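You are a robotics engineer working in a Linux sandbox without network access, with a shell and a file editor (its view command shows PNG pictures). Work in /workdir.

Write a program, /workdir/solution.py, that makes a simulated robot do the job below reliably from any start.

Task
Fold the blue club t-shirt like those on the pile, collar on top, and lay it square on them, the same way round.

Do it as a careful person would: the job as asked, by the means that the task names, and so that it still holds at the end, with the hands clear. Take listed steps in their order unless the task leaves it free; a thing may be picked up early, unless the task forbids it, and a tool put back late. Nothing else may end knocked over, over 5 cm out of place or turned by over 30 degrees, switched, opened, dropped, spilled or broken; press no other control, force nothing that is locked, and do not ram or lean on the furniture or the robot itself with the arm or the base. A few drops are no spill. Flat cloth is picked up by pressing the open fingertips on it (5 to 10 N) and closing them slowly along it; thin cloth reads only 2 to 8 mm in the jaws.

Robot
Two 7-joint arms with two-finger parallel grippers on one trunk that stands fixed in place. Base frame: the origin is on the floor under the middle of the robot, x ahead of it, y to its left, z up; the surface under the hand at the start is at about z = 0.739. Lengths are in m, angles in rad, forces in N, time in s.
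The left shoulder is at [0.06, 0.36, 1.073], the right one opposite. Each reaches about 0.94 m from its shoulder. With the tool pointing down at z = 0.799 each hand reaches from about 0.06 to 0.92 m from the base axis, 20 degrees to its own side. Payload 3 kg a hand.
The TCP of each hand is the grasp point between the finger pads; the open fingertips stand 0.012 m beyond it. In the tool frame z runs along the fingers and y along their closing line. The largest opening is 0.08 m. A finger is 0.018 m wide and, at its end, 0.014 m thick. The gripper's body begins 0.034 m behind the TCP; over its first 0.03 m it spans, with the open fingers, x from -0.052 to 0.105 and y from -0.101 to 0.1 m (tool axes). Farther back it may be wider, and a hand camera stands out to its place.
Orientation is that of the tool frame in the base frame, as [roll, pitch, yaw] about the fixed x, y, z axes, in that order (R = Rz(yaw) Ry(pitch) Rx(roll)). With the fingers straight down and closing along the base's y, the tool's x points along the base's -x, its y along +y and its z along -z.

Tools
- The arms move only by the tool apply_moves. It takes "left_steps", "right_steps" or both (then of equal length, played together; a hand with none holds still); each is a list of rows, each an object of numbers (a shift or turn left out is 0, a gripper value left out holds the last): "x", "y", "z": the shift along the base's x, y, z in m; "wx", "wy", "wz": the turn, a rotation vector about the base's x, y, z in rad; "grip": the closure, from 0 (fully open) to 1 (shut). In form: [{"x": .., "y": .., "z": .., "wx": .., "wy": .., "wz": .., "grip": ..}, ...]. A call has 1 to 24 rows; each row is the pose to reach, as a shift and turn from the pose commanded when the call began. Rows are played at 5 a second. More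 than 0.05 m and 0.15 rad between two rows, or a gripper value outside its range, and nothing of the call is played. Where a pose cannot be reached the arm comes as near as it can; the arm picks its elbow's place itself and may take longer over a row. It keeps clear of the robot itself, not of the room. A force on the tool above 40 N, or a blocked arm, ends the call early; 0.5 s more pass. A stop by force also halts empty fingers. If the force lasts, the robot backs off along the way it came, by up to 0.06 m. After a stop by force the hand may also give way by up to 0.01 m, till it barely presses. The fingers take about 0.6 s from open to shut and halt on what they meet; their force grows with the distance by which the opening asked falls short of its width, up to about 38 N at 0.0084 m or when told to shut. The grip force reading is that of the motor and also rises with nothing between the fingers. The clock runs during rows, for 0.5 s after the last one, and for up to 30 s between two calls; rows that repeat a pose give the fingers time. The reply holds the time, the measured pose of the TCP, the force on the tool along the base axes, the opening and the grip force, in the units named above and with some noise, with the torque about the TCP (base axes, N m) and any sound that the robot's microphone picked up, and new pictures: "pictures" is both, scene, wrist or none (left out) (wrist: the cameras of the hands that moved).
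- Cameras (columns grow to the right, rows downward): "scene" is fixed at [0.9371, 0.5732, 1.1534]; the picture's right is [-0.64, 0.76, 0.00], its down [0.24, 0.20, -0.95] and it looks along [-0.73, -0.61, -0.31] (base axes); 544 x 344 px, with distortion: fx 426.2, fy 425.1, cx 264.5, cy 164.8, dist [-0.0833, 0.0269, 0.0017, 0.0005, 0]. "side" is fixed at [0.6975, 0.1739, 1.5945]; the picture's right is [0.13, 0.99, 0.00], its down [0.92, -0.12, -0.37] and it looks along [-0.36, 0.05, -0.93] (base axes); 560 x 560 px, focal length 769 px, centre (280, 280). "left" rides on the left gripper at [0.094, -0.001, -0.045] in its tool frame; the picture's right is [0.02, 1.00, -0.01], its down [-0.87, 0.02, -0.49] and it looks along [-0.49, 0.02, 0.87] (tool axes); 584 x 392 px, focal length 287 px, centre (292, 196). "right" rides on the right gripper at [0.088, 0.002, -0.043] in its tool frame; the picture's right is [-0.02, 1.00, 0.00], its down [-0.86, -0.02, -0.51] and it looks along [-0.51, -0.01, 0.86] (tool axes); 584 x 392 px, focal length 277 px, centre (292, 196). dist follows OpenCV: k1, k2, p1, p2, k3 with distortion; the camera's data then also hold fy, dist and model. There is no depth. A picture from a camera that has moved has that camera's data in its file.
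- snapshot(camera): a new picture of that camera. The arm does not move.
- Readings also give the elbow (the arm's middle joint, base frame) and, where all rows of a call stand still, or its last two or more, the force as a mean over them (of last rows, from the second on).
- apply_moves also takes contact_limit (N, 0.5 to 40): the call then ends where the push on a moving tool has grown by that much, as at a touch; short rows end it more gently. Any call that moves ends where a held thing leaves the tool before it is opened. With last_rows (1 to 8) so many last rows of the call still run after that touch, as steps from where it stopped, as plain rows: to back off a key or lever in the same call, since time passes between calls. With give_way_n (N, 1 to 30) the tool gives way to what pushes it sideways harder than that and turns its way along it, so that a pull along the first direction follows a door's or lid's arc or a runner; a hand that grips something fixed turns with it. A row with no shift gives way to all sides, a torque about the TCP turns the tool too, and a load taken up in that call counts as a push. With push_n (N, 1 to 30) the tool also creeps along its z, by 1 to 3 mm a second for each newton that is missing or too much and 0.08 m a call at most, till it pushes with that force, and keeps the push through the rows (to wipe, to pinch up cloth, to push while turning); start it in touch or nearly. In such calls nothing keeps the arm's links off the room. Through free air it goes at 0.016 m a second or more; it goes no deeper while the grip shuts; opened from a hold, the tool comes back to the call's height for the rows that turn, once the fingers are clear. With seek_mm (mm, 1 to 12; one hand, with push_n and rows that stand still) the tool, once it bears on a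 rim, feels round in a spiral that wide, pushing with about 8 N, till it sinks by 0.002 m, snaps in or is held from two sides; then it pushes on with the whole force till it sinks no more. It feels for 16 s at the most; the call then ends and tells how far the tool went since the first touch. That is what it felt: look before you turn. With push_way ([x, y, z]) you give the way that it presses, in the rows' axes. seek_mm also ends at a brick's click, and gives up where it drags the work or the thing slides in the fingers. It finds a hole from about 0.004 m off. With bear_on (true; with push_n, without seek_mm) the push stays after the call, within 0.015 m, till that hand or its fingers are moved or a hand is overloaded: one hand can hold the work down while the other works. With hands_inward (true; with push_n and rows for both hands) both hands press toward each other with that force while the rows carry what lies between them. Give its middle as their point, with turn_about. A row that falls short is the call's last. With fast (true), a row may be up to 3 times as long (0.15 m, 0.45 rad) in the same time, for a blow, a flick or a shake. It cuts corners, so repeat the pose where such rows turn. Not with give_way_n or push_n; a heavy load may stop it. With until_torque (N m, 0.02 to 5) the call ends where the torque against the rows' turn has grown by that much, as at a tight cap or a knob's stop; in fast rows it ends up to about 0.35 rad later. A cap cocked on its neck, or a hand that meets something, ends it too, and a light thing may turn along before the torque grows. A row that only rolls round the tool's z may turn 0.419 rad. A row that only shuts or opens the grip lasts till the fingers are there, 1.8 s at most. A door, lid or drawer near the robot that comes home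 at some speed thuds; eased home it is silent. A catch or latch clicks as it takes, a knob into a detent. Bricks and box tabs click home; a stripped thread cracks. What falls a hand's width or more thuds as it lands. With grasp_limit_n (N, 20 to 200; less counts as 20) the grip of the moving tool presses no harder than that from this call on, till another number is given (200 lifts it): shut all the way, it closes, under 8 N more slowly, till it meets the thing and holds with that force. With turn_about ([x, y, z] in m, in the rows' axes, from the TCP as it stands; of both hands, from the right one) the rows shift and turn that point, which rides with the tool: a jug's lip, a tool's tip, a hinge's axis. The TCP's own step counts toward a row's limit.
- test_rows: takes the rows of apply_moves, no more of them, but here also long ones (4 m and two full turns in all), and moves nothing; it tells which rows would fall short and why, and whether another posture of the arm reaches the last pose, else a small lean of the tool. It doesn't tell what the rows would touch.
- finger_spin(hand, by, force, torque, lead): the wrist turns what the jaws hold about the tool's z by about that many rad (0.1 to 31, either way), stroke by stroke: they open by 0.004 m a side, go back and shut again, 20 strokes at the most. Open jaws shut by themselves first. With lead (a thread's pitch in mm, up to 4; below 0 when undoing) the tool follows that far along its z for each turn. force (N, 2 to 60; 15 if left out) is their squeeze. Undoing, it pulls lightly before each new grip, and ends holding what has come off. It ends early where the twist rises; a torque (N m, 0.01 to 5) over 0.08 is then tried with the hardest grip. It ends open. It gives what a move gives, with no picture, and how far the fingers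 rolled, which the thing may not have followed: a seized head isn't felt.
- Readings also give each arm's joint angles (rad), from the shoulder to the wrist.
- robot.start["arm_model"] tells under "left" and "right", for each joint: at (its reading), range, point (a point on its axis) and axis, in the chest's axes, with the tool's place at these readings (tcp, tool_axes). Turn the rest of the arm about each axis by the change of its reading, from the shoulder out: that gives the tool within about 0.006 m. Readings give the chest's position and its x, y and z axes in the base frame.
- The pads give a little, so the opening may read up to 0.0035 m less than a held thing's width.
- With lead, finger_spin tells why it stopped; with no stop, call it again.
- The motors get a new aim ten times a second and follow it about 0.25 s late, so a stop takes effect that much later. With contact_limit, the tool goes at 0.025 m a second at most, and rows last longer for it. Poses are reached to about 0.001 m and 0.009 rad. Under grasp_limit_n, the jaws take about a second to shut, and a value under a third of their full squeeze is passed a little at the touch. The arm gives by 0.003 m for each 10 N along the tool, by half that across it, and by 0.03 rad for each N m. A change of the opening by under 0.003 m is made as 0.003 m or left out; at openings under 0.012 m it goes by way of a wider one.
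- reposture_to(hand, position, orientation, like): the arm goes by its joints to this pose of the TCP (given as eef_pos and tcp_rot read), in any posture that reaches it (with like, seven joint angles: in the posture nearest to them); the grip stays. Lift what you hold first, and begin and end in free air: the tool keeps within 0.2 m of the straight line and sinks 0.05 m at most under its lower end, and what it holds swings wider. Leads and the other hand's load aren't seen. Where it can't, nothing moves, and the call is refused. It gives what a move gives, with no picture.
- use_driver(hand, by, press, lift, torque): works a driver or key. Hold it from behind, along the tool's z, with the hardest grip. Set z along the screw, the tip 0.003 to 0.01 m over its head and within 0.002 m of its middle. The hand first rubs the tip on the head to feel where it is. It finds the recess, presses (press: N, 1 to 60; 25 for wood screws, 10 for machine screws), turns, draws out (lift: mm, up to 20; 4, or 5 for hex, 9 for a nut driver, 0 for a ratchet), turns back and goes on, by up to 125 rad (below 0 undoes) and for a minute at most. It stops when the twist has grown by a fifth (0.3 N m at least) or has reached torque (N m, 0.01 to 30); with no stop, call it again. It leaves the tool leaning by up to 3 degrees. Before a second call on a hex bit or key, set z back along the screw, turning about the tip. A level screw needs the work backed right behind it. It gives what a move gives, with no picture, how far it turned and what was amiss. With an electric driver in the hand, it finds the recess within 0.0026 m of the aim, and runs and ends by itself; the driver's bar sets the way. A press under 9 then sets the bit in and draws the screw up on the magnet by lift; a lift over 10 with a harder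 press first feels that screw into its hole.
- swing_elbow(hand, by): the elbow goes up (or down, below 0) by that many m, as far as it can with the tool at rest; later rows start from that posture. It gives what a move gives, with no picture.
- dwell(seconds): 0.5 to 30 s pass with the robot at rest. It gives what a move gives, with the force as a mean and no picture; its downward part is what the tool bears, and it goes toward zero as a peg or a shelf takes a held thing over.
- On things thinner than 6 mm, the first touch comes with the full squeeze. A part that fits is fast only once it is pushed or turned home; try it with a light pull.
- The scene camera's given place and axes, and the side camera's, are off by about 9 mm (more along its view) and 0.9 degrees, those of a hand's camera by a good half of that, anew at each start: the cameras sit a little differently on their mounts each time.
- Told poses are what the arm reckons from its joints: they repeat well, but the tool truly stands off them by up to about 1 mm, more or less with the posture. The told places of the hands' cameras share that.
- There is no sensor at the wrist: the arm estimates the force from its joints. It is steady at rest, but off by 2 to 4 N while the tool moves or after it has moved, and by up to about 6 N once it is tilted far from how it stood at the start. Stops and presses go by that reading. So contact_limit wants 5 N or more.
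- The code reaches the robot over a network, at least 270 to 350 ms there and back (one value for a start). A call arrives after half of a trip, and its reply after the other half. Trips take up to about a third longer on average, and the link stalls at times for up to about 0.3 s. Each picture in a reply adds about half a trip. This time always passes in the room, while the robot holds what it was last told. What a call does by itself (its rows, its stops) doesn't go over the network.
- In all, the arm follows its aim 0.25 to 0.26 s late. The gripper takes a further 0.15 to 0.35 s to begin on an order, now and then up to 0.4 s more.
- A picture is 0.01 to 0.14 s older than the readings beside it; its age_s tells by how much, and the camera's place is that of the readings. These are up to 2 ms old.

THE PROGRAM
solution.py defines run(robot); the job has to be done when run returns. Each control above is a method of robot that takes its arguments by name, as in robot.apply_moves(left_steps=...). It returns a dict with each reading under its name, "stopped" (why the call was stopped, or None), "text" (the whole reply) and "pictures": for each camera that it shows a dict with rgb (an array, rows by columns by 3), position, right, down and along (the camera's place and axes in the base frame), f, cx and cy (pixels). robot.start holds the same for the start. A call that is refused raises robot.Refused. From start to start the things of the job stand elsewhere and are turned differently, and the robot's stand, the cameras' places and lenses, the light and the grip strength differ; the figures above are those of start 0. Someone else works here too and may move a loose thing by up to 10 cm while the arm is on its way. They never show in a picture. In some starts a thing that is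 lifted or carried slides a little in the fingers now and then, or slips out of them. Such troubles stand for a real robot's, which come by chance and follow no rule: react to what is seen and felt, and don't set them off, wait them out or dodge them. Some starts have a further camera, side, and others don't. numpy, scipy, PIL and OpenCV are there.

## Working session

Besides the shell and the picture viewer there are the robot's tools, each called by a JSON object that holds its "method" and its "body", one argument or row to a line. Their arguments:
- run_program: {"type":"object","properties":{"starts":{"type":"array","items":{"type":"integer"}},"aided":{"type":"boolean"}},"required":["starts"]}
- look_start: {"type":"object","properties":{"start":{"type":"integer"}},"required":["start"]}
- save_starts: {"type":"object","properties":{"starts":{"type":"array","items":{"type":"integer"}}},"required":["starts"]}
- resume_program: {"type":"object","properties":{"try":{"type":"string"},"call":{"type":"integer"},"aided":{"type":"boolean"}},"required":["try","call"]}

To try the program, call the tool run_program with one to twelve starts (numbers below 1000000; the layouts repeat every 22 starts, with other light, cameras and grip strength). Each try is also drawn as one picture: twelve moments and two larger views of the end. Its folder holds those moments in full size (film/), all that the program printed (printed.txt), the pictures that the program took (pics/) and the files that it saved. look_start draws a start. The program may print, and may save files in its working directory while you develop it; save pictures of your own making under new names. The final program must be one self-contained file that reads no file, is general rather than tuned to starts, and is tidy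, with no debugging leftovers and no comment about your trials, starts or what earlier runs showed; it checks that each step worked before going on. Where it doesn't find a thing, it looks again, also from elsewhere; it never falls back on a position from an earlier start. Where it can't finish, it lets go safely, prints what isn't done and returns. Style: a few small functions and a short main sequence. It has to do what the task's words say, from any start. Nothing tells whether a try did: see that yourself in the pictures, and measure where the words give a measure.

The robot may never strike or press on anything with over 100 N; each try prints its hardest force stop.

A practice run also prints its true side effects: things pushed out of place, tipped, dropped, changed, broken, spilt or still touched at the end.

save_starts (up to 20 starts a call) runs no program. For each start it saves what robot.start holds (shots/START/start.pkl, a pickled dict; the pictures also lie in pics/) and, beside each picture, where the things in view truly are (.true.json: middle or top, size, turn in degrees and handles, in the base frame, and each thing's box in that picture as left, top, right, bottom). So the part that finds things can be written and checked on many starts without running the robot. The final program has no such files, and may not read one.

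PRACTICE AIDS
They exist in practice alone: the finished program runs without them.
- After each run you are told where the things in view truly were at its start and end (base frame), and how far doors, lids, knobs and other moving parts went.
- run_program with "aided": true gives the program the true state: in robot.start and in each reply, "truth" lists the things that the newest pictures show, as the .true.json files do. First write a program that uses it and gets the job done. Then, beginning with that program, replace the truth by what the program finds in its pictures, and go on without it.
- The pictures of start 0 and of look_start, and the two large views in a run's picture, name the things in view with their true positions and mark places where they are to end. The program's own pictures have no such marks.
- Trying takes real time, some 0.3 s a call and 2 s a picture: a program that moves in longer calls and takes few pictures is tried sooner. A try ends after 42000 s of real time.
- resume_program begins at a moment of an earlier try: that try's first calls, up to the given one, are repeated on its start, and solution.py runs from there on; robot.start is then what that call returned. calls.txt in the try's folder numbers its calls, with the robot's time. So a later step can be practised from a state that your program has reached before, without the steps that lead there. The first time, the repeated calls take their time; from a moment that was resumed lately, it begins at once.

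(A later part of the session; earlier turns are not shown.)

```bash
cd /workdir && wc -l src/*.py && cat src/a_rig.py
```

```text
  384 src/a_rig.py
  273 src/b_see.py
  237 src/c_plan.py
  355 src/d_job.py
 1249 total
"""Fold the crumpled club t-shirt and lay it on the pile of folded ones.

The shirt is hung from its corners until it lies flat and face up. One two-handed lay folds
both sides under, a second one halves it onto the pile. The pile is slid to where both hands
reach it, and slid back to its place at the end.

Places and directions in the plane of the table are complex numbers, x + iy.
"""
import contextlib
import itertools
from collections import namedtuple

import cv2
import numpy as np
from scipy import ndimage
from scipy.optimize import least_squares
from scipy.spatial.transform import Rotation

HANDS = ('left', 'right')
SIDE = {'left': 1, 'right': -1}
SHOULDER = {'left': 0.06 + 0.36j, 'right': 0.06 - 0.36j}
SHOULDER_Z = 1.073
MAX_STRETCH = 0.703                     # from shoulder to wrist, with the elbow still bent
REACH = 0.845                           # along the table, from under the shoulder
CRAMPED = 0.45                          # any nearer, and the arm is folded tight and stiff
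WRIST_RANGE = 2.7
REST_JOINTS = [0.1, -0.75, 0.0, 2.7, 0.0, 1.2, -1.47]
FINGERTIP = 0.012
GRIPPER_HULL = np.array([(x, side * y, z) for side in (1, -1) for x, y, z in (
    (0.009, 0.029, 0.012), (-0.009, 0.029, 0.012), (0.04, 0.1, -0.026), (-0.045, 0.1, -0.026), (0.105, 0.03, -0.026))])
CLEAR_HEIGHT = 0.13                     # over all the cloth on the table

SHIRT_WIDTH, SHIRT_LENGTH = 0.336, 0.468
LOGO_FROM_HEM, FOLD_FROM_LOGO = 0.354, 0.143
PILE_WIDTH, PILE_LENGTH, PILE_HEIGHT = 0.20, 0.227, 0.042
STRIP_WIDTH = 0.205                     # with the sides folded under
SIDE_PINCH = 0.092                      # from the shirt's middle line; the fold rolls out a little farther

# A hand: TCP place, TCP height over the table, the way from its camera to its fingers, and the
# lean about the closing line (above 0 lifts the camera's side).
Pose = namedtuple('Pose', 'at height yaw pitch')
# A garment: its middle and the way its collar points.
Place = namedtuple('Place', 'at way')
# Laying down with both hands: their middle at the end, the way from the right hand to the left,
# the way back to where the cloth touches first, and stations (distance back, height).
Lay = namedtuple('Lay', 'at line back path')


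class Trouble(Exception):
    """A step did not work."""


def unit(z):
    return z / np.abs(z)


def wrap(angle):
    return (angle + np.pi) % (2 * np.pi) - np.pi


def over(excess, scale):
    return (np.maximum(excess, 0) / scale) ** 2


def choices(*axes):
    """Every combination of the given values, as flat arrays."""
    return [a.ravel() for a in np.meshgrid(*axes, indexing='ij')]


def other(hand):
    return 'right' if hand == 'left' else 'left'


# ---------------------------------------------------------------- arms

def stretch(arm, fingers):
    """Distance from shoulder to wrist, for the TCP at `arm` from the shoulder."""
    along = (arm * fingers).sum(-1)
    across = np.linalg.norm(arm - along[..., None] * fingers, axis=-1)
    return np.hypot(along - 0.207, across - 0.088)


def tool_axes(yaw, pitch):
    return Rotation.from_euler('yz', np.stack([pitch + np.pi, yaw], -1))


def strides(places, axes):
    """Sizes of the steps between frames; 3 rad count as 1 m, as in the limits of a row."""
    return np.maximum(np.linalg.norm(np.diff(places, axis=0), axis=1), (axes[1:] * axes[:-1].inv()).magnitude() / 3)


def unwrapped(turns):
    """Rotation vectors that go on smoothly past half a turn."""
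    vectors = turns.as_rotvec()
    for before, vector in zip(vectors, vectors[1:]):
        if np.linalg.norm(vector - before) > np.pi:
            vector *= 1 - 2 * np.pi / np.linalg.norm(vector)
    return vectors


def easy_yaw(hand, at):
    """The yaw that leaves the wrist in the middle of its range."""
    return np.angle(at - SHOULDER[hand]) - SIDE[hand] * np.pi / 4


def pose(hand, at, height, yaw, pitch=0.0):
    """A pose, with its yaw on the turn that the wrist's range allows."""
    return Pose(at, height, easy_yaw(hand, at) + wrap(yaw - easy_yaw(hand, at)), pitch)


def stroke(hand, begin, way):
    """Poses for letting go: the opening fingers move on, as far as they reach, and smooth out the pinch."""
    steps = ((0.002, 0), (0.006, 0), (0.012, 0), (0.02, 0), (0.03, 0), (0.045, 0), (0.055, 0.015), (0.055, 0.05))
    way = way * np.mean(abs(begin.at + way * np.linspace(0, 0.055) - SHOULDER[hand]) < REACH + 0.015)
    return [begin._replace(at=begin.at + shift * way, height=begin.height + up) for shift, up in steps]


def rest_pose(hand):
    return pose(hand, 0.38 + 0.33j * SIDE[hand], 0.35, -SIDE[hand] * np.pi / 2)


class Arms:
    """Moves the hands through poses."""

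    def __init__(self, robot):
        self.robot, self.reading = robot, robot.start
        self.misses = []                    # where a pinch has just found no cloth
        self.set_table(SHOULDER_Z - 0.33)   # only for the first look round; then it is measured

    def set_table(self, z):
        self.table_z = z
        self.pose = {hand: self.measured_pose(hand) for hand in HANDS}

    def position(self, hand):
        return np.array(self.reading[hand + '_eef_pos'], float)

    def rotation(self, hand):
        return Rotation.from_euler('xyz', self.reading[hand + '_tcp_rot'])

    def measured_pose(self, hand):
        x, y, z = self.position(hand)
        pitch, _, yaw = self.rotation(hand).as_euler('yxz')
        return pose(hand, x + 1j * y, z - self.table_z, yaw, wrap(pitch - np.pi))

    def holds(self, hand):
        return 0.0007 < self.reading[hand + '_width'] < 0.022

    def arm_vector(self, hand, at, height):
        flat = at - SHOULDER[hand]
        return np.stack([flat.real, flat.imag, height + self.table_z - SHOULDER_Z], -1)

    def frames(self, hand, track):
        """Positions and rotations along a track; the fingers tilt outward where reach needs it."""
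        at, (height, yaw, pitch) = track[:, 0], track[:, 1:].real.T
        arm, axes = self.arm_vector(hand, at, height), tool_axes(yaw, pitch)
        hinge = np.cross([0, 0, -1.0], arm)
        hinge /= np.linalg.norm(hinge, axis=1, keepdims=True)
        tilts, fingers = np.arange(0, 1.9, 0.02), axes.apply([0, 0, 1.0])
        need = [stretch(arm, Rotation.from_rotvec(hinge * t).apply(fingers)) for t in tilts]
        tilt = tilts[np.maximum(need, MAX_STRETCH).argmin(0)]
        axes = Rotation.from_rotvec(hinge * tilt[:, None]) * axes
        lowest = (axes.as_matrix()[:, 2] @ GRIPPER_HULL.T).min(1)
        return np.c_[at.real, at.imag, np.maximum(height, -lowest) + self.table_z], axes

    def tracks(self, ways, speed, ease):
        """One frame a row for each hand, beginning with the one it has. `ease` rows are averaged."""
        tracks = {hand: np.array([self.pose[hand]], complex) for hand in ways}
        fine = np.linspace(0, 1, 17)
        for goals in zip(*ways.values()):
            legs = {hand: (tracks[hand][-1], np.array(goal) - tracks[hand][-1])
                    for hand, goal in zip(ways, goals)}
            seconds = np.full(len(fine) - 1, 1e-4)
            for hand, (begin, step) in legs.items():
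                seconds = np.maximum(seconds, strides(*self.frames(hand, begin + fine[:, None] * step)) / speed)
            clock = np.r_[0, np.cumsum(seconds)]
            ticks = np.linspace(0, clock[-1], int(np.ceil(clock[-1] * 5)) + 1)[1:]
            share = np.interp(ticks, clock, fine)[:, None]
            for hand, (begin, step) in legs.items():
                tracks[hand] = np.r_[tracks[hand], begin + share * step]
        frames = {}
        for hand, track in tracks.items():
            padded = np.pad(track, ((ease - 1, ease - 1), (0, 0)), 'edge')
            track = np.lib.stride_tricks.sliding_window_view(padded, ease, axis=0).mean(-1)
            places, axes = self.frames(hand, track)
            fade = np.linspace(1, 0, len(track))[:, None]
            askew = (self.rotation(hand) * axes[0].inv()).as_rotvec()
            frames[hand] = (places + fade * (self.position(hand) - places[0]),
                            Rotation.from_rotvec(fade * askew) * axes)
        return frames

    @staticmethod
    def rows(frames, begin, picks, **grip):
        steps = {}
        for hand, (places, axes) in frames.items():
            moves = np.c_[places[picks] - places[begin], unwrapped(axes[picks] * axes[begin].inv())]
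            steps[hand + '_steps'] = [dict(zip(('x', 'y', 'z', 'wx', 'wy', 'wz'), move), **grip)
                                      for move in moves.tolist()]
        return steps

    def play(self, **call):
        try:
            self.reading = self.robot.apply_moves(**call)
        except self.robot.Refused as refusal:
            raise Trouble(refusal) from refusal

    def can(self, ways):
        """Whether the robot finds that the hands get through these poses."""
        frames = self.tracks(ways, 2.5, 1)
        last = len(next(iter(frames.values()))[0]) - 1
        picks = np.unique(np.linspace(1, last, 24).round().astype(int))
        try:
            return 'fall short' not in self.robot.test_rows(**self.rows(frames, 0, picks))['text']
        except self.robot.Refused:
            return False

    def move(self, ways, speed=0.5, ease=1, opening=None, **limits):
        """Take each hand through its list of poses; the lists are equally long."""
        frames = self.tracks(ways, speed, ease)
        grip = {} if opening is None else {'grip': 1 - opening / 0.08}
        count = len(next(iter(frames.values()))[0])
        if max(strides(*frame).max() for frame in frames.values()) > 0.048:
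            limits['fast'] = True
        for begin in range(0, count - 1, 24):
            picks = np.arange(begin + 1, min(begin + 25, count))
            self.play(**self.rows(frames, begin, picks, **grip), **limits)
            short = max(np.linalg.norm(places[picks[-1]] - self.position(hand))
                        for hand, (places, _) in frames.items())
            if self.reading['stopped'] or short > 0.025:
                self.pose.update({hand: self.measured_pose(hand) for hand in ways})
                raise Trouble(self.reading['stopped'] or 'an arm fell short')
        self.pose.update({hand: way[-1] for hand, way in ways.items()})

    def travel(self, goals, opening=None):
        """Go through free air to one pose a hand."""
        try:
            self.move({hand: [self.clear(hand), goal] for hand, goal in goals.items()}, 0.45, 2, opening)
        except Trouble:
            self.park()
            self.move({hand: [goal] for hand, goal in goals.items()}, 0.2, 2, opening)

    def clear(self, hand, height=CLEAR_HEIGHT):
        return self.pose[hand]._replace(height=max(self.pose[hand].height, height))

    def reposture(self, hand):
        """Take an arm to rest by its joints; False if it does not get there."""
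        places, axes = self.frames(hand, np.array([rest_pose(hand)]))
        try:
            self.reading = self.robot.reposture_to(hand=hand, position=places[0].tolist(),
                                                   orientation=axes[0].as_euler('xyz').tolist(), like=REST_JOINTS)
        except self.robot.Refused:
            return False
        there = np.linalg.norm(self.position(hand) - places[0]) < 0.02
        self.pose[hand] = rest_pose(hand) if there else self.measured_pose(hand)
        return there

    def park(self):
        """Take each arm back to its own side and set its elbow upright, away from walls."""
        away = sorted((hand for hand in HANDS if self.pose[hand] != rest_pose(hand)),
                      key=lambda hand: SIDE[hand] * self.pose[hand].at.imag)
        low = {hand: [self.clear(hand, 0.2)] for hand in away if self.pose[hand].height < 0.18}
        if low:
            with contextlib.suppress(Trouble):
                self.move(low, 0.2, 2)
        for hand in [hand for hand in away if not self.reposture(hand)]:
            if not self.reposture(hand):
                self.move({hand: [self.clear(hand), rest_pose(hand)]}, 0.2)

    def press(self, hands, rows):
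        """Lower the fingertips until they bear on the table."""
        for _ in range(8):
            self.play(**{hand + '_steps': [{}] * rows for hand in hands}, push_n=8)
            for hand in hands:
                self.pose[hand] = Pose(*self.measured_pose(hand)[:2], *self.pose[hand][2:])
            if all(self.reading[hand + '_force'][2] > 5 for hand in hands):
                return
        raise Trouble('the fingertips met nothing')

    def pinch_pose(self, hand, at, yaw, pitch):
        """The pose nearest to the given one that aims both fingertips evenly at `at`."""
        yaws, pitches = choices(yaw + np.linspace(-1.6, 1.6, 33), np.linspace(-0.36, 0.6, 33))
        fingers = tool_axes(yaws, pitches).apply([0, 0, 1.0])
        need = stretch(self.arm_vector(hand, at, 0.0) - FINGERTIP * fingers, fingers)
        k = np.argmin((yaws - yaw) ** 2 + 5 * (pitches - pitch) ** 2 + over(need - MAX_STRETCH + 0.002, 0.001)
                      + over(abs(wrap(yaws - easy_yaw(hand, at))) - WRIST_RANGE, 0.01))
        return pose(hand, at + 0.025 * np.tan(pitches[k]) * np.exp(1j * yaws[k]), 0.025, yaws[k], pitches[k])

    def pinch(self, poses, opening):
        """Press the open fingertips on the cloth and close them slowly along it."""
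        self.travel({hand: low._replace(height=CLEAR_HEIGHT) for hand, low in poses.items()}, opening)
        self.move({hand: [low] for hand, low in poses.items()}, 0.15, 2)
        self.press(poses, 8)
        grips = np.linspace(1 - opening / 0.08, 0.78, 5)[1:].tolist()
        closing = [{}, *(dict(grip=grip, x=0.0003 * (-1) ** k) for k, grip in enumerate(grips)), dict(grip=1)]
        pressing = {}
        for hand in poses:
            if self.would_judder(hand):
                ease = 0.0003 * self.reading[hand + '_force'][2]
                self.play(**{hand + '_steps': [dict(row, z=ease) for row in [{}, *closing]]})
            else:
                pressing[hand + '_steps'] = closing
        if pressing:
            self.play(**pressing, push_n=8)
        self.move({hand: [self.pose[hand]._replace(height=self.pose[hand].height + 0.015)] for hand in poses},
                  0.04, opening=0)
        missed = [low.at for hand, low in poses.items() if not self.holds(hand)]
        self.misses = self.misses + missed if missed else []
        if missed:
            self.let_go(poses, 0)
            raise Trouble('a pinch found no cloth')

    def would_judder(self, hand):
        """Whether a stiff arm's fingertips stand on the bare table, on either side of the cloth."""
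        at, height, _, pitch = self.pose[hand]
        return abs(at - SHOULDER[hand]) < CRAMPED - 0.01 and height < FINGERTIP + 0.008 * abs(pitch) + 0.001

    def check_hold(self, hands):
        if not all(self.holds(hand) for hand in hands):
            raise Trouble('a hand has no cloth in it')

    def let_go(self, hands, way):
        self.move({hand: stroke(hand, self.pose[hand], way) for hand in hands}, 0.2, opening=0.03)


class Hold:
    """Both hands on the shirt, moved as one."""

    def __init__(self, arms, left, right, pitch):
        self.arms, self.pitch = arms, pitch
        self.middle, self.span, self.height = (left + right) / 2, abs(left - right), 0.0
        self.angle = self.first_angle = np.angle((left - right) / 1j)
        self.pinches = {hand: arms.pinch_pose(hand, at, self.angle - SIDE[hand] * np.pi / 2, pitch)
                        for hand, at in zip(HANDS, (left, right))}

    def hand_pose(self, hand, middle, angle, height):
        half = self.span / 2 - FINGERTIP * np.sin(self.pitch)
        at = middle + SIDE[hand] * 1j * np.exp(1j * angle) * half
        turn = self.pinches[hand].yaw + angle - self.first_angle - easy_yaw(hand, at)
        return Pose(at, height, easy_yaw(hand, at) + np.clip(turn, -WRIST_RANGE, WRIST_RANGE), self.pitch)

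    def ways(self, stations):
        return {hand: [self.hand_pose(hand, *station) for station in stations] for hand in HANDS}

    def lifting(self, lay):
        """Stations from here to where the shirt hangs ready for a lay."""
        middle, angle, height = self.laying(lay)[0]
        return [(self.middle + along * (middle - self.middle), self.angle + along * (angle - self.angle),
                 self.height + up * (height - self.height))
                for along, up in ((0, 0.35), (0.15, 0.7), (0.4, 0.97), (0.7, 1), (1, 1))]

    @staticmethod
    def laying(lay):
        return [(lay.at + shift * lay.back, np.angle(lay.line / 1j), height) for shift, height in lay.path]

    def first_possible(self, lays):
        if not self.height:
            self.arms.park()
        for lay in lays:
            ways = self.ways(self.lifting(lay) + self.laying(lay))
            for hand, low in self.pinches.items():
                reaching = [] if self.height else [low._replace(height=CLEAR_HEIGHT), low._replace(height=0.015)]
                ways[hand] = [*reaching, *ways[hand], stroke(hand, ways[hand][-1], -lay.back)[-3]]
            if self.arms.can(ways):
                return lay
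        return None

    def go(self, stations, speed, ease):
        self.arms.move(self.ways(stations), speed, ease)
        self.middle, self.angle, self.height = stations[-1]
        self.arms.check_hold(HANDS)

    def tauten(self, longest):
        """Part the hands until the cloth between them pulls, or is that long."""
        while self.span < longest:
            self.span = min(self.span + 0.025, longest)
            self.go([(self.middle, self.angle, self.height)], 0.1, 1)
            x, y, _ = np.subtract(self.arms.reading['right_force'], self.arms.reading['left_force'])
            pull = ((x + 1j * y) / np.exp(1j * self.angle)).imag
            if pull > 8:
                self.span = 0.95 * self.span - min(0.001 * pull, 0.025)
                return

    def lay_down(self, lay, speed):
        self.go(self.laying(lay), speed, 1)
        self.arms.let_go(HANDS, -lay.back)
```

```bash
cd /workdir && cat src/b_see.py
```

```text
# ---------------------------------------------------------------- pictures

CELL = 0.002
GRID = np.add.outer(np.arange(0.1, 1.3, CELL), 1j * np.arange(-0.9, 0.9, CELL))


def camera_axes(picture):
    return np.c_[picture['right'], picture['down'], picture['along']]


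def matched_rays(shots):
    """Features seen in two pictures: which pictures, and the rays in their cameras' axes."""
    sift, found, matches = cv2.SIFT_create(1200, contrastThreshold=0.012), [], []
    for _, picture in shots:
        points, looks = sift.detectAndCompute(cv2.cvtColor(picture['rgb'], cv2.COLOR_RGB2GRAY), None)
        pixels = np.reshape([p.pt for p in points], (-1, 2)) - [picture['cx'], picture['cy']]
        found.append((np.c_[pixels / picture['f'], np.ones(len(pixels))], looks))
    for i, j in itertools.combinations([k for k, f in enumerate(found) if len(f[0]) > 2], 2):
        matches += [(i, j, *found[i][0][best.queryIdx], *found[j][0][best.trainIdx])
                    for best, second in cv2.BFMatcher().knnMatch(found[i][1], found[j][1], 2)
                    if best.distance < 0.7 * second.distance]
    matches = np.reshape(matches, (-1, 8))
    return matches[:, :2].astype(int), matches[:, 2:].reshape(-1, 2, 3)


def calibrate(shots):
    """Turn and shift of each hand camera that make matched rays meet, and the table's height."""
    which, rays = matched_rays(shots)
    axes = np.array([camera_axes(picture) for _, picture in shots])[which]
    eyes = np.array([picture['position'] for _, picture in shots])[which]
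    owner = np.array([HANDS.index(hand) for hand, _ in shots])[which]

    def meet(errors):
        errors = errors.reshape(2, 6)
        ways = (axes @ Rotation.from_rotvec(errors[:, :3]).as_matrix()[owner] @ rays[..., None])[..., 0]
        origins = eyes + (axes @ errors[owner, 3:, None])[..., 0]
        normal, base = np.cross(ways[:, 0], ways[:, 1]), origins[:, 1] - origins[:, 0]
        size = np.linalg.norm(normal, axis=1) + 1e-9
        depth = (np.cross(base, ways[:, 1]) * normal).sum(1) / size ** 2
        return (base * normal).sum(1) / size, origins[:, 0, 2] + depth * ways[:, 0, 2]

    errors, usual = np.zeros(12), np.tile([0.006] * 3 + [0.004] * 3, 2)
    for gate in (0.03, 0.01, 0.004, 0.002):
        gap, z = meet(errors)
        good = (abs(gap) < gate) & (abs(z - SHOULDER_Z + 0.3) < 0.12)
        if good.sum() < 15:
            raise Trouble('the table was not seen well enough')
        errors = least_squares(lambda e: np.r_[meet(e)[0][good] * 3 / gate, 0.5 * e / usual],
                               errors, loss='soft_l1', x_scale=usual).x
    z = meet(errors)[1][good]
    return dict(zip(HANDS, errors.reshape(2, 6))), np.percentile(z, 25)


def corrected(picture, error):
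    axes = camera_axes(picture)
    right, down, along = (axes @ Rotation.from_rotvec(error[:3]).as_matrix()).T
    return dict(picture, position=picture['position'] + axes @ error[3:], right=right, down=down, along=along)


def top_view(picture, z):
    """The picture's colours on GRID at height z; NaN where it shows nothing."""
    points = np.dstack([GRID.real, GRID.imag, np.full(GRID.shape, z)]) - picture['position']
    seen = (points @ camera_axes(picture)).astype(np.float32)
    pixels = seen[..., :2] / np.maximum(seen[..., 2:], 1e-3) * picture['f'] + [picture['cx'], picture['cy']]
    return cv2.remap(picture['rgb'].astype(np.float32), pixels.astype(np.float32), None,
                     cv2.INTER_LINEAR, borderValue=(np.nan,) * 3)


def blueness(view):
    return (view[..., 2] - view[..., 0]) / (view[..., 2] + view[..., 0] + 10)


def morph(mask, operation, size):
    cells = int(size / CELL) | 1
    disc = cv2.getStructuringElement(cv2.MORPH_ELLIPSE, (cells, cells))
    return cv2.morphologyEx(mask.astype(np.uint8), operation, disc) > 0


def blobs(mask, least_area):
    """The connected parts of a mask, largest first."""
    labels, _ = ndimage.label(mask)
    areas = np.bincount(labels.ravel())[1:] * CELL ** 2
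    return [labels == k + 1 for k in np.argsort(-areas) if areas[k] >= least_area]


def outline(mask):
    """Points round a blob, CELL apart."""
    rings, _ = cv2.findContours(mask.astype(np.uint8), cv2.RETR_EXTERNAL, cv2.CHAIN_APPROX_NONE)
    columns, rows = max(rings, key=len)[:, 0].T
    ring = GRID[rows, columns]
    run = np.r_[0, np.cumsum(abs(np.diff(ring)))]
    return np.interp(np.arange(0, run[-1], CELL), run, ring)


def covers(mask, points):
    cells = (points - GRID[0, 0]) / CELL
    return mask[np.clip(np.rint(cells.real).astype(int), 0, GRID.shape[0] - 1),
                np.clip(np.rint(cells.imag).astype(int), 0, GRID.shape[1] - 1)]


def distance_from(mask):
    return (ndimage.distance_transform_edt(~mask) - ndimage.distance_transform_edt(mask)) * CELL


def patch(along, across):
    """Points that fill a rectangle."""
    return np.add.outer(np.arange(*along, CELL), 1j * np.arange(*across, CELL))


def outside(points, place, length=PILE_LENGTH, width=PILE_WIDTH):
    """Signed distance of points from a rectangle, by default a folded shirt."""
    local = (points - place.at) / place.way
    x, y = abs(local.real) - length / 2, abs(local.imag) - width / 2
    return np.hypot(np.maximum(x, 0), np.maximum(y, 0)) + np.minimum(np.maximum(x, y), 0)


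def printed(view, cloth):
    light = view.sum(-1)
    return cloth & ((blueness(view) < 0.15) | (light > 1.45 * np.nanmedian(light[cloth])))


def logos(view, cloth):
    """The printed cubes that lie open on the cloth, each with the way to its collar."""
    found = []
    for cube in blobs(morph(morph(printed(view, cloth), cv2.MORPH_CLOSE, 0.006), cv2.MORPH_OPEN, 0.03), 0.0016):
        orange = cube & (blueness(view) < -0.2)
        if cube.sum() * CELL ** 2 < 0.008 and 0.12 < orange.sum() / cube.sum() < 0.55:
            middle = GRID[cube].mean()
            found.append(Place(middle, unit(GRID[orange].mean() - middle) * np.exp(-2.17j)))
    return found


class Table:
    """The table top, as the rectangle round everything of its colour."""

    def __init__(self, views):
        wood = np.zeros(GRID.shape, bool)
        ahead = (abs(GRID.real - 0.72) < 0.15) & (abs(GRID.imag) < 0.45)
        for view in views:
            view = cv2.GaussianBlur(view, (0, 0), 1.5)
            warmth = np.log((view[..., 0] + 8) / (view[..., 2] + 8))
            usual, high = np.nanpercentile(warmth[ahead & ~(blueness(view) > 0.1)], [50, 84])
            alike = warmth > usual - np.clip(4 * (high - usual), 0.07, 0.35)
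            for part in blobs(morph(alike, cv2.MORPH_OPEN, 0.02), 0.1)[:1]:
                wood |= part
        if not wood.any():
            raise Trouble('the table was not found')
        ring = outline(wood)
        ways = np.exp(1j * np.arange(-0.75, 0.75, 0.005))
        turned = ring / ways[:, None]
        self.way = ways[np.argmin(np.ptp(turned.real, axis=1) * np.ptp(turned.imag, axis=1))]
        ring = ring / self.way
        self.near, self.far = ring.real.min(), ring.real.max()
        self.right, self.left = ring.imag.min(), ring.imag.max()

    def from_edges(self, points):
        depth = (points / self.way).real
        return np.minimum(depth - self.near, self.far - depth)

    def from_ends(self, points):
        across = (points / self.way).imag
        return np.minimum(across - self.right, self.left - across)

    def spots(self):
        """Places from above which all of it is seen."""
        return [self.way * (self.near + 0.28 + 1j * y) for y in np.linspace(self.right + 0.33, self.left - 0.33, 3)]

    def cloth_in(self, view):
        near = (self.from_edges(GRID) > -0.08) & (self.from_ends(GRID) > 0.012)
        blue = morph((blueness(view) > 0.15) & near, cv2.MORPH_OPEN, 0.006)
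        return ndimage.binary_fill_holes(blue)


def parallax(picture, points, z_from, z_to):
    """Where the rays through points at one height cross another height."""
    x, y, z = picture['position']
    return x + 1j * y + (points - x - 1j * y) * (z - z_to) / (z - z_from)


def find_pile(picture, table, table_z):
    """The share of the pile's outline that the picture shows, and the pile's place."""
    top = table_z + PILE_HEIGHT - 0.004
    view = top_view(picture, top)
    best = (0, None)
    for cloth in blobs(table.cloth_in(view), 0.035):
        upper = outline(cloth)
        lower = parallax(picture, upper, top, table_z + 0.004)

        def misfit(values):
            place = Place(values[0] + 1j * values[1], np.exp(1j * values[2]))
            return np.minimum(outside(upper, place), outside(lower, place))

        for logo, turn in itertools.product(logos(view, cloth), (-0.25, 0.25)):
            guess = [logo.at.real, logo.at.imag, np.angle(logo.way) + turn]
            fit = least_squares(misfit, guess, loss='cauchy', f_scale=0.01, x_scale=[1, 1, 8])
            share = (abs(fit.fun) < 0.011).sum() * CELL / (2 * PILE_LENGTH + 2 * PILE_WIDTH)
            if share > best[0]:
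                best = (share, Place(fit.x[0] + 1j * fit.x[1], np.exp(1j * fit.x[2])))
    return best


def lies_square(picture, table, table_z, pile):
    """Whether the topmost shirt has its print in the middle and keeps to the edges of the pile."""
    view = top_view(picture, table_z + PILE_HEIGHT + 0.015)
    for stack in blobs(table.cloth_in(view), 0.035):
        ring = (outline(stack) - pile.at) / pile.way
        within = all(abs(reach).max() < size / 2 + 0.025 and np.ptp(reach) < size + 0.033
                     for reach, size in ((ring.real, PILE_LENGTH), (ring.imag, PILE_WIDTH)))
        for logo in logos(view, stack):
            if within and abs(logo.at - pile.at - 0.02 * pile.way) < 0.025 and abs(logo.way - pile.way) < 0.2:
                return True
    return False


class Shirt:
    """What a view from above shows of the shirt. Corners are indices into its outline."""

    def __init__(self, view, mask):
        self.mask, self.ring = mask, outline(mask)
        self.middle, self.area = GRID[mask].mean(), mask.sum() * CELL ** 2
        self.logo = next(iter(logos(view, mask)), None)
        self.face_up = printed(view, morph(mask, cv2.MORPH_ERODE, 0.01)).sum() * CELL ** 2 > 0.001
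        behind, ahead = np.roll(self.ring, 20) - self.ring, np.roll(self.ring, -20) - self.ring
        sense = np.sign((self.ring.conj() * np.roll(self.ring, -1)).imag.sum())
        self.angle = (sense * np.angle(behind * ahead.conj())) % (2 * np.pi)
        self.grips = self.ring + 0.02 * np.exp(1j * (np.angle(ahead) + sense * self.angle / 2))
        smooth = ndimage.gaussian_filter1d(self.angle, 2, mode='wrap')
        self.corners = np.flatnonzero((smooth == ndimage.minimum_filter1d(smooth, 25, mode='wrap')) & (smooth < 2.6))

    def pairs(self):
        return list(itertools.combinations(self.corners, 2))

    def apart(self, pair):
        return abs(self.ring[pair[0]] - self.ring[pair[1]])

    def hem_misfit(self, pair):
        """How unlike the hem the outline between two corners is."""
        first, last = sorted(pair)
        edge = min(self.ring[first:last + 1], np.r_[self.ring[last:], self.ring[:first + 1]], key=len)
        bow = abs(((edge - edge[0]) / unit(edge[-1] - edge[0])).imag).max()
        return (over(SHIRT_WIDTH - self.apart(pair), 0.035) + over(self.apart(pair) - SHIRT_WIDTH - 0.01, 0.015)
                + over(bow, 0.025) + over(abs(self.angle[list(pair)] - 1.45), 0.5).sum())

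    def open_hem(self):
        """The middle of the hem, if the shirt lies spread out and face up."""
        if not self.logo or len(self.corners) < 2:
            return None
        pair = min(self.pairs(), key=self.hem_misfit)
        one, two = self.ring[list(pair)]
        way = 1j * unit(one - two)
        hem = Place((one + two) / 2, way * np.sign((self.logo.way / way).real))
        offset = (self.logo.at - hem.at) / hem.way
        chest = covers(self.mask, self.logo.at + self.logo.way * patch((-0.05, 0.07), (-0.13, 0.13)))
        beyond = covers(self.mask, self.logo.at + self.logo.way * patch((0.13, 0.17), (-0.13, 0.13)))
        spread = (self.hem_misfit(pair) < 5 and abs(self.logo.way - hem.way) < 0.3 and 0.17 < offset.real < 0.38
                  and abs(offset.imag) < 0.05 and chest.mean() > 0.98 and beyond.mean() < 0.05)
        return hem if spread else None

    def strip(self):
        """Middle and width of the line to halve it on, if both sides are neatly folded under."""
        if not self.logo:
            return None
        ways = self.logo.way * np.exp(1j * np.linspace(-0.2, 0.2, 81))
        way = ways[np.ptp((self.ring / ways[:, None]).imag, axis=1).argmin()]
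        ring = (self.ring - self.logo.at) / way
        waist = ring.imag[abs(ring.real + FOLD_FROM_LOGO) < 0.02]
        neat = (0.08 < ring.real.max() < 0.13 and -0.39 < ring.real.min() < -0.3
                and 0.185 < np.ptp(waist) < 0.226 and np.ptp(ring.imag) < 0.245 and abs(ring.imag.mean()) < 0.017
                and self.area > 0.82 * np.ptp(ring.real) * np.ptp(ring.imag))
        if not neat:
            return None
        return Place(self.logo.at + way * (0.5j * (waist.max() + waist.min()) - FOLD_FROM_LOGO), way), np.ptp(waist)
```

```bash
cd /workdir && cat src/c_plan.py
```

```text
# ---------------------------------------------------------------- where to do things

SPOTS = np.add.outer(np.arange(0.3, 0.96, 0.02), 1j * np.arange(-0.5, 0.51, 0.025)).ravel()
HAND_LINES = 1j * np.exp(1j * np.radians(np.arange(-70, 71, 5)))    # from the right hand to the left
PILE_RIM = [0.06 * x + 0.053j * y for x in range(-2, 3) for y in range(-2, 3) if 2 in (abs(x), abs(y))]
PUSH_HEIGHT, PUSH_RUN_UP = 0.018, 0.03
LOADED_PITCH = 0.5                      # keeps the pushing hand's camera over the shirt on the pile

# Held along one side, the shirt is first drawn out over its far sleeve, then laid back over it;
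# the near sleeve hangs from the hands and ends underneath.
SIDES_OUT = ((-0.025, 0.385), (-0.005, 0.335), (0.18, 0.203), (0.26, 0.193))
SIDES_BACK = ((0.187, 0.193), (0.104, 0.146), (0.04, 0.06), (0.018, 0.022))
HALVING_PATH = tuple((shift, PILE_HEIGHT + height)
                     for shift, height in ((0.245, 0.27), (0.235, 0.23), (0.015, 0.045), (0, 0.03)))


def ranked(cost, at, way, count=8):
    """Indices of the cheapest placements, no two of them alike."""
    cost = cost.copy()
    for _ in range(count):
        k = np.argmin(cost)
        yield k
        cost[(abs(at - at[k]) < 0.07) & (abs(way - way[k]) < 0.2)] = np.inf


def crowding(distance, margin):
    """Cost of coming nearer than a margin; it rises steeply after the first 2 cm."""
    return over(margin - distance, 0.015) + over(margin - 0.02 - distance, 0.003)


class Room:
    """Costs of putting hands and cloth at places, given the table and where the pile stands."""

    def __init__(self, table, *piles):
        self.table, self.piles = table, piles

    def near_pile(self, at, margin):
        return sum(crowding(outside(at, pile), margin) for pile in self.piles)

    def hand(self, hand, at, height):
        radius = abs(at - SHOULDER[hand])
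        reach = REACH + np.interp(height, [0.02, 0.12, 0.3, 0.62], [0, 0.03, 0.05, 0.01])
        cost = over(radius - reach + 0.11, 0.08) + over(radius - reach, 0.004)
        cost = cost + over(np.interp(height, [0.13, 0.4], [CRAMPED, 0.34]) - radius, 0.02) + over(0.34 - at.real, 0.02)
        cost = cost + over(0.17 - self.table.from_ends(at), 0.005)
        return cost + (height < 0.12) * self.near_pile(at, np.interp(radius, [0.7, 0.8], [0.1, 0.125]))

    def grasp(self, hand, at):
        return self.hand(hand, at, 0.02) + over(0.04 - self.table.from_edges(at), 0.008)

    @staticmethod
    def near_idle(hand, at):
        """Cost of a hand that works alone coming near the one at rest."""
        return over(0.42 - abs(at - rest_pose(other(hand)).at), 0.03)

    @staticmethod
    def crossing(left, right, height):
        """Cost of one arm reaching across the other."""
        skew = abs(np.angle((left - right) / (1j * (left + right))))
        limit = np.interp(abs(left - right), [0.13, 0.21, 0.32], [0.88, 1.0, 1.25 if height > 0.2 else 1.55])
        return over(skew / limit - 0.33, 0.3) + over(skew - limit, 0.04)

    def hands(self, left, right, height):
        return self.hand('left', left, height) + self.hand('right', right, height) + self.crossing(left, right, height)

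    def grasps(self, left, right):
        return self.grasp('left', left) + self.grasp('right', right) + self.crossing(left, right, 0)

    def either_grasps(self, one, two):
        return np.minimum(self.grasps(one, two), self.grasps(two, one))

    def side_grasps(self, collar_hand, shoulder, hem):
        return self.grasps(*(shoulder, hem)[::SIDE[collar_hand]])

    def cloth(self, *points, overhang=0.05):
        return sum(over(0.015 - self.table.from_edges(at), overhang)
                   + over(0.03 - self.table.from_ends(at), 0.015) + self.near_pile(at, 0.04)
                   for at in points)


def plan_trail(room, hand, held_at, length):
    """Where one hand ends, and the way back along the shirt that it has drawn out behind it."""
    end, back = choices(SPOTS, np.exp(1j * np.radians(np.arange(0, 360, 10))))
    tail = end + back * length
    cost = room.hand(hand, end, 0.04) + room.hand(hand, tail, length) + room.either_grasps(end, tail)
    cost += room.cloth(*(end + back * (x + 1j * y) for x in (0.1, 0.3, 0.5) for y in (-0.13, 0, 0.13)), overhang=0.03)
    cost += room.near_idle(hand, end) + room.near_idle(hand, tail) + room.hand(hand, end + 0.2 * back, 0.23)
    k = np.argmin(cost + over(abs(tail - held_at), 0.7))
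    return end[k], back[k]


def flat_path(length, extent):
    """Stations that lay hanging cloth flat; what is longer than `extent` goes into a pleat."""
    return ((extent - 0.03, length + 0.06), (extent - 0.06, length - 0.03), (0.12, length - extent + 0.135),
            (0.115, 0.13), (0.04, 0.05), (0, 0.02))


def plan_lays(room, span, senses, strips=None):
    """Ways to lay flat a shirt that hangs from both hands; given `strips`, it hangs by its hem."""
    length = np.interp(span, [0.36, 0.48, 0.55], [SHIRT_LENGTH, 0.43, 0.36])
    middle, line, sense, extent = choices(SPOTS, HAND_LINES, senses, np.unique(np.minimum([0.31, 0.37, 1], length)))
    back, half = -1j * line * sense, line * span / 2
    tail, swept, pleated = middle + back * (extent - 0.03), middle - 0.035 * back, extent < length
    cost = room.hands(tail + half, tail - half, length) + 10 * pleated
    cost += room.grasps(middle + half, middle - half)
    cost += sum(room.near_pile(middle + 0.06 * back + side * half, 0.1) for side in (1, -1))
    cost += room.cloth(swept + half, swept - half, overhang=0.015)
    if strips:
        cost += room.cloth(tail, *(tail - 0.1 * back + 0.24 * side * line for side in (1, -1)), overhang=0.09)
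        shoulders = tail + np.where(pleated, 0.015, -0.03) * back
        cost += room.cloth(shoulders + 0.1 * line, shoulders, shoulders - 0.1 * line, overhang=0.012)
        cost += np.min([room.side_grasps(hand, tail + back * (1j * side * SIDE_PINCH - 0.04),
                                         middle + back * 1j * side * SIDE_PINCH) + lays[0][0]
                        for (hand, side), lays in strips.items()], 0)
    else:
        for side in (1, -1):
            cost += room.either_grasps(middle + side * half, tail + side * 0.12 * line) / 2
    return [Lay(middle[k], line[k], back[k], flat_path(length, extent[k])) for k in ranked(cost, middle, back)]


def edge_grips(strip, width, pile):
    """Where the left and the right hand take the strip, to lay it the way the pile lies.

    They pinch over the middle of the flaps underneath, so that these hang straight.
    """
    half = 1j * strip.way * np.sign(pile.way.real) * max(width / 2 - 0.041, 0.056)
    return strip.at + half, strip.at - half


def lay_on(pile):
    return Lay(pile.at - 0.094 * pile.way, 1j * pile.way * np.sign(pile.way.real), pile.way, HALVING_PATH)


def lay_on_cost(table, pile):
    """How hard it is for both hands to lay the shirt on a pile that stands there."""
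    room, lay, cost = Room(table), lay_on(pile), 0
    for shift, height in (lay.path[0], (-0.05, lay.path[-1][1])):
        middle = lay.at + shift * lay.back
        cost = cost + room.hands(middle + 0.06 * lay.line, middle - 0.06 * lay.line, height)
    return cost


def pile_spots(table, home):
    """For each stretch of the table, the best place to lay the shirt on the pile, with its cost."""
    at, turn = choices(SPOTS, np.linspace(-0.6, 0.6, 7))
    way = home.way * np.exp(1j * turn)
    cost = (lay_on_cost(table, Place(at, way)) + over(0.12 - table.from_edges(at), 0.01)
            + over(abs(at - home.at), 0.2) + over(abs(turn) - 2.5 * abs(at - home.at), 0.15))
    best = [np.where(at.imag == y, cost, np.inf).argmin() for y in np.unique(at.imag)]
    return [(cost[k], Place(at[k], way[k])) for k in best if cost[k] < cost.min() + 30]


def plan_side_folds(room, home, collar_hand, side):
    """Lays that fold both sides under, with their costs. The shirt is held along its given side."""
    middle, line = choices(SPOTS, HAND_LINES)
    way = line * SIDE[collar_hand]
    back, half = -1j * side * way, line * 0.2
    held = middle - back * STRIP_WIDTH / 2
    cost = room.hands(held - 0.03 * back + half, held - 0.03 * back - half, 0.02)
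    for shift, height in (SIDES_OUT[0], SIDES_OUT[-1]):
        cost += room.hands(held + shift * back + half, held + shift * back - half, height) / 2
    rim = np.array([middle + way * (x + 1j * y) for x in (-0.24, -0.1, 0.1, 0.24) for y in (-0.1, 0.1)])
    grips = np.array(edge_grips(Place(middle, way), STRIP_WIDTH, home))
    cost += room.cloth(*rim, overhang=0.015) + 2 * room.grasps(*grips)
    rest = cost < np.sort(cost)[3000]
    cost[~rest] = np.inf
    cost[rest] += np.min([own + Room(room.table, spot).near_pile(rim[:, rest], 0.05).sum(0)
                          + Room(room.table, spot).near_pile(grips[:, rest], 0.14).sum(0)
                          for own, spot in pile_spots(room.table, home)], 0)
    return [(cost[k], Lay(held[k], line[k], back[k], SIDES_OUT + SIDES_BACK)) for k in ranked(cost, middle, line)]


class Pushes:
    """Every way for two fingertips to slide the pile along an arc, with its effort and where it ends."""

    face, length, bend, slant = choices(1j ** np.arange(4), np.arange(0.015, 0.5, 0.015),
                                        np.linspace(-3, 3, 13), np.linspace(-0.24, 0.24, 7))
    gap = np.where(abs(face.real) > 0.5, PILE_LENGTH, PILE_WIDTH) / 2 + 0.016

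    def __init__(self, table, pile, from_shirt, loaded):
        self.table, self.pile, self.loaded = table, pile, loaded
        self.there, back = dict.fromkeys(HANDS, 0), dict.fromkeys(HANDS, 0)
        effort = over(self.length, 0.3) + over(abs(self.bend), 5) + over(abs(self.slant), 0.5)
        for share in (0, 0.33, 0.67, 1):
            place, heading = self.moved(share)
            fingers = place.at - heading * self.gap
            effort += over(0.1 - table.from_edges(place.at), 0.01) + over(0.17 - table.from_ends(place.at), 0.01)
            for rim in PILE_RIM:
                now = min(0.04, covers(from_shirt, pile.at + pile.way * rim))
                effort += crowding(covers(from_shirt, place.at + place.way * rim), now)
            for finger in (-0.05j, 0.05j):
                effort += 3 * crowding(covers(from_shirt, fingers - heading * (PUSH_RUN_UP + finger)), 0.035)
            for hand in HANDS:
                self.there[hand] += self.strain(hand, fingers, heading, loaded)
                back[hand] += 0 if loaded else self.strain(hand, 2 * place.at - fingers, -heading, True)
        self.effort, self.ends = effort + np.minimum(*self.there.values()) + np.minimum(*back.values()), place

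    def moved(self, share):
        """The pile's places and headings after that share of the pushes."""
        turn, heading = share * self.length * self.bend, self.pile.way * self.face
        shift = heading * np.exp(1j * (self.slant + turn / 2)) * share * self.length * np.sinc(turn / (2 * np.pi))
        return Place(self.pile.at + shift, self.pile.way * np.exp(1j * turn)), heading * np.exp(1j * turn)

    def strain(self, hand, at, heading, loaded):
        flat, pitch = at - SHOULDER[hand], LOADED_PITCH * loaded
        arm = np.stack([flat.real, flat.imag, np.full(at.shape, -0.32)], -1)
        lean = heading * np.sin(pitch)
        need = stretch(arm, np.stack([lean.real, lean.imag, np.full(at.shape, -np.cos(pitch))], -1))
        return (over(need - 0.69, 0.03) + over(need - 0.72, 0.002) + crowding(need, 0.29)
                + loaded * over(abs(wrap(np.angle(-heading) - easy_yaw(hand, at))) - 2.65, 0.05)
                + over(0.02 - self.table.from_ends(at), 0.005)
                + over(0.36 - abs(at - 0.2 * lean - SHOULDER[other(hand)]), 0.02))

    def end(self, k):
        return Place(self.ends.at[k], self.ends.way[k])

    def poses(self, k):
        """The hand for one of the pushes, and its poses from the run-up until it has drawn back."""
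        hand = min(HANDS, key=lambda h: self.there[h][k])
        track = [(place.at[k] - heading[k] * self.gap[k], heading[k])
                 for place, heading in map(self.moved, np.linspace(0, 1, int(self.length[k] / 0.06) + 2))]
        first, last = ((at - PUSH_RUN_UP * heading, heading) for at, heading in (track[0], track[-1]))
        twist = max(abs(wrap(np.angle(-heading) - easy_yaw(hand, at))) for at, heading in track)
        camera, pitch = (1, LOADED_PITCH) if self.loaded else (1, 0.05) if twist < 2.6 else (-1, 0.0)
        return hand, [pose(hand, at, PUSH_HEIGHT, np.angle(-camera * heading), pitch)
                      for at, heading in (first, *track, last)]


def plan_pushes(table, pile, goal_cost, from_shirt, loaded):
    """First pushes of the best ways to a goal in one push or two: hand, poses and the pile's new place."""
    first = Pushes(table, pile, from_shirt, loaded)
    cost = first.effort + goal_cost(first.ends)
    for k in ranked(first.effort + 0.3 * np.sqrt(cost), *first.ends, 40):
        second = Pushes(table, first.end(k), from_shirt, loaded)
        cost[k] = min(cost[k], first.effort[k] + 2 + (second.effort + goal_cost(second.ends)).min())
    return [(*first.poses(k), first.end(k)) for k in ranked(cost, *first.ends, 5) if cost[k] < goal_cost(pile)]
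```

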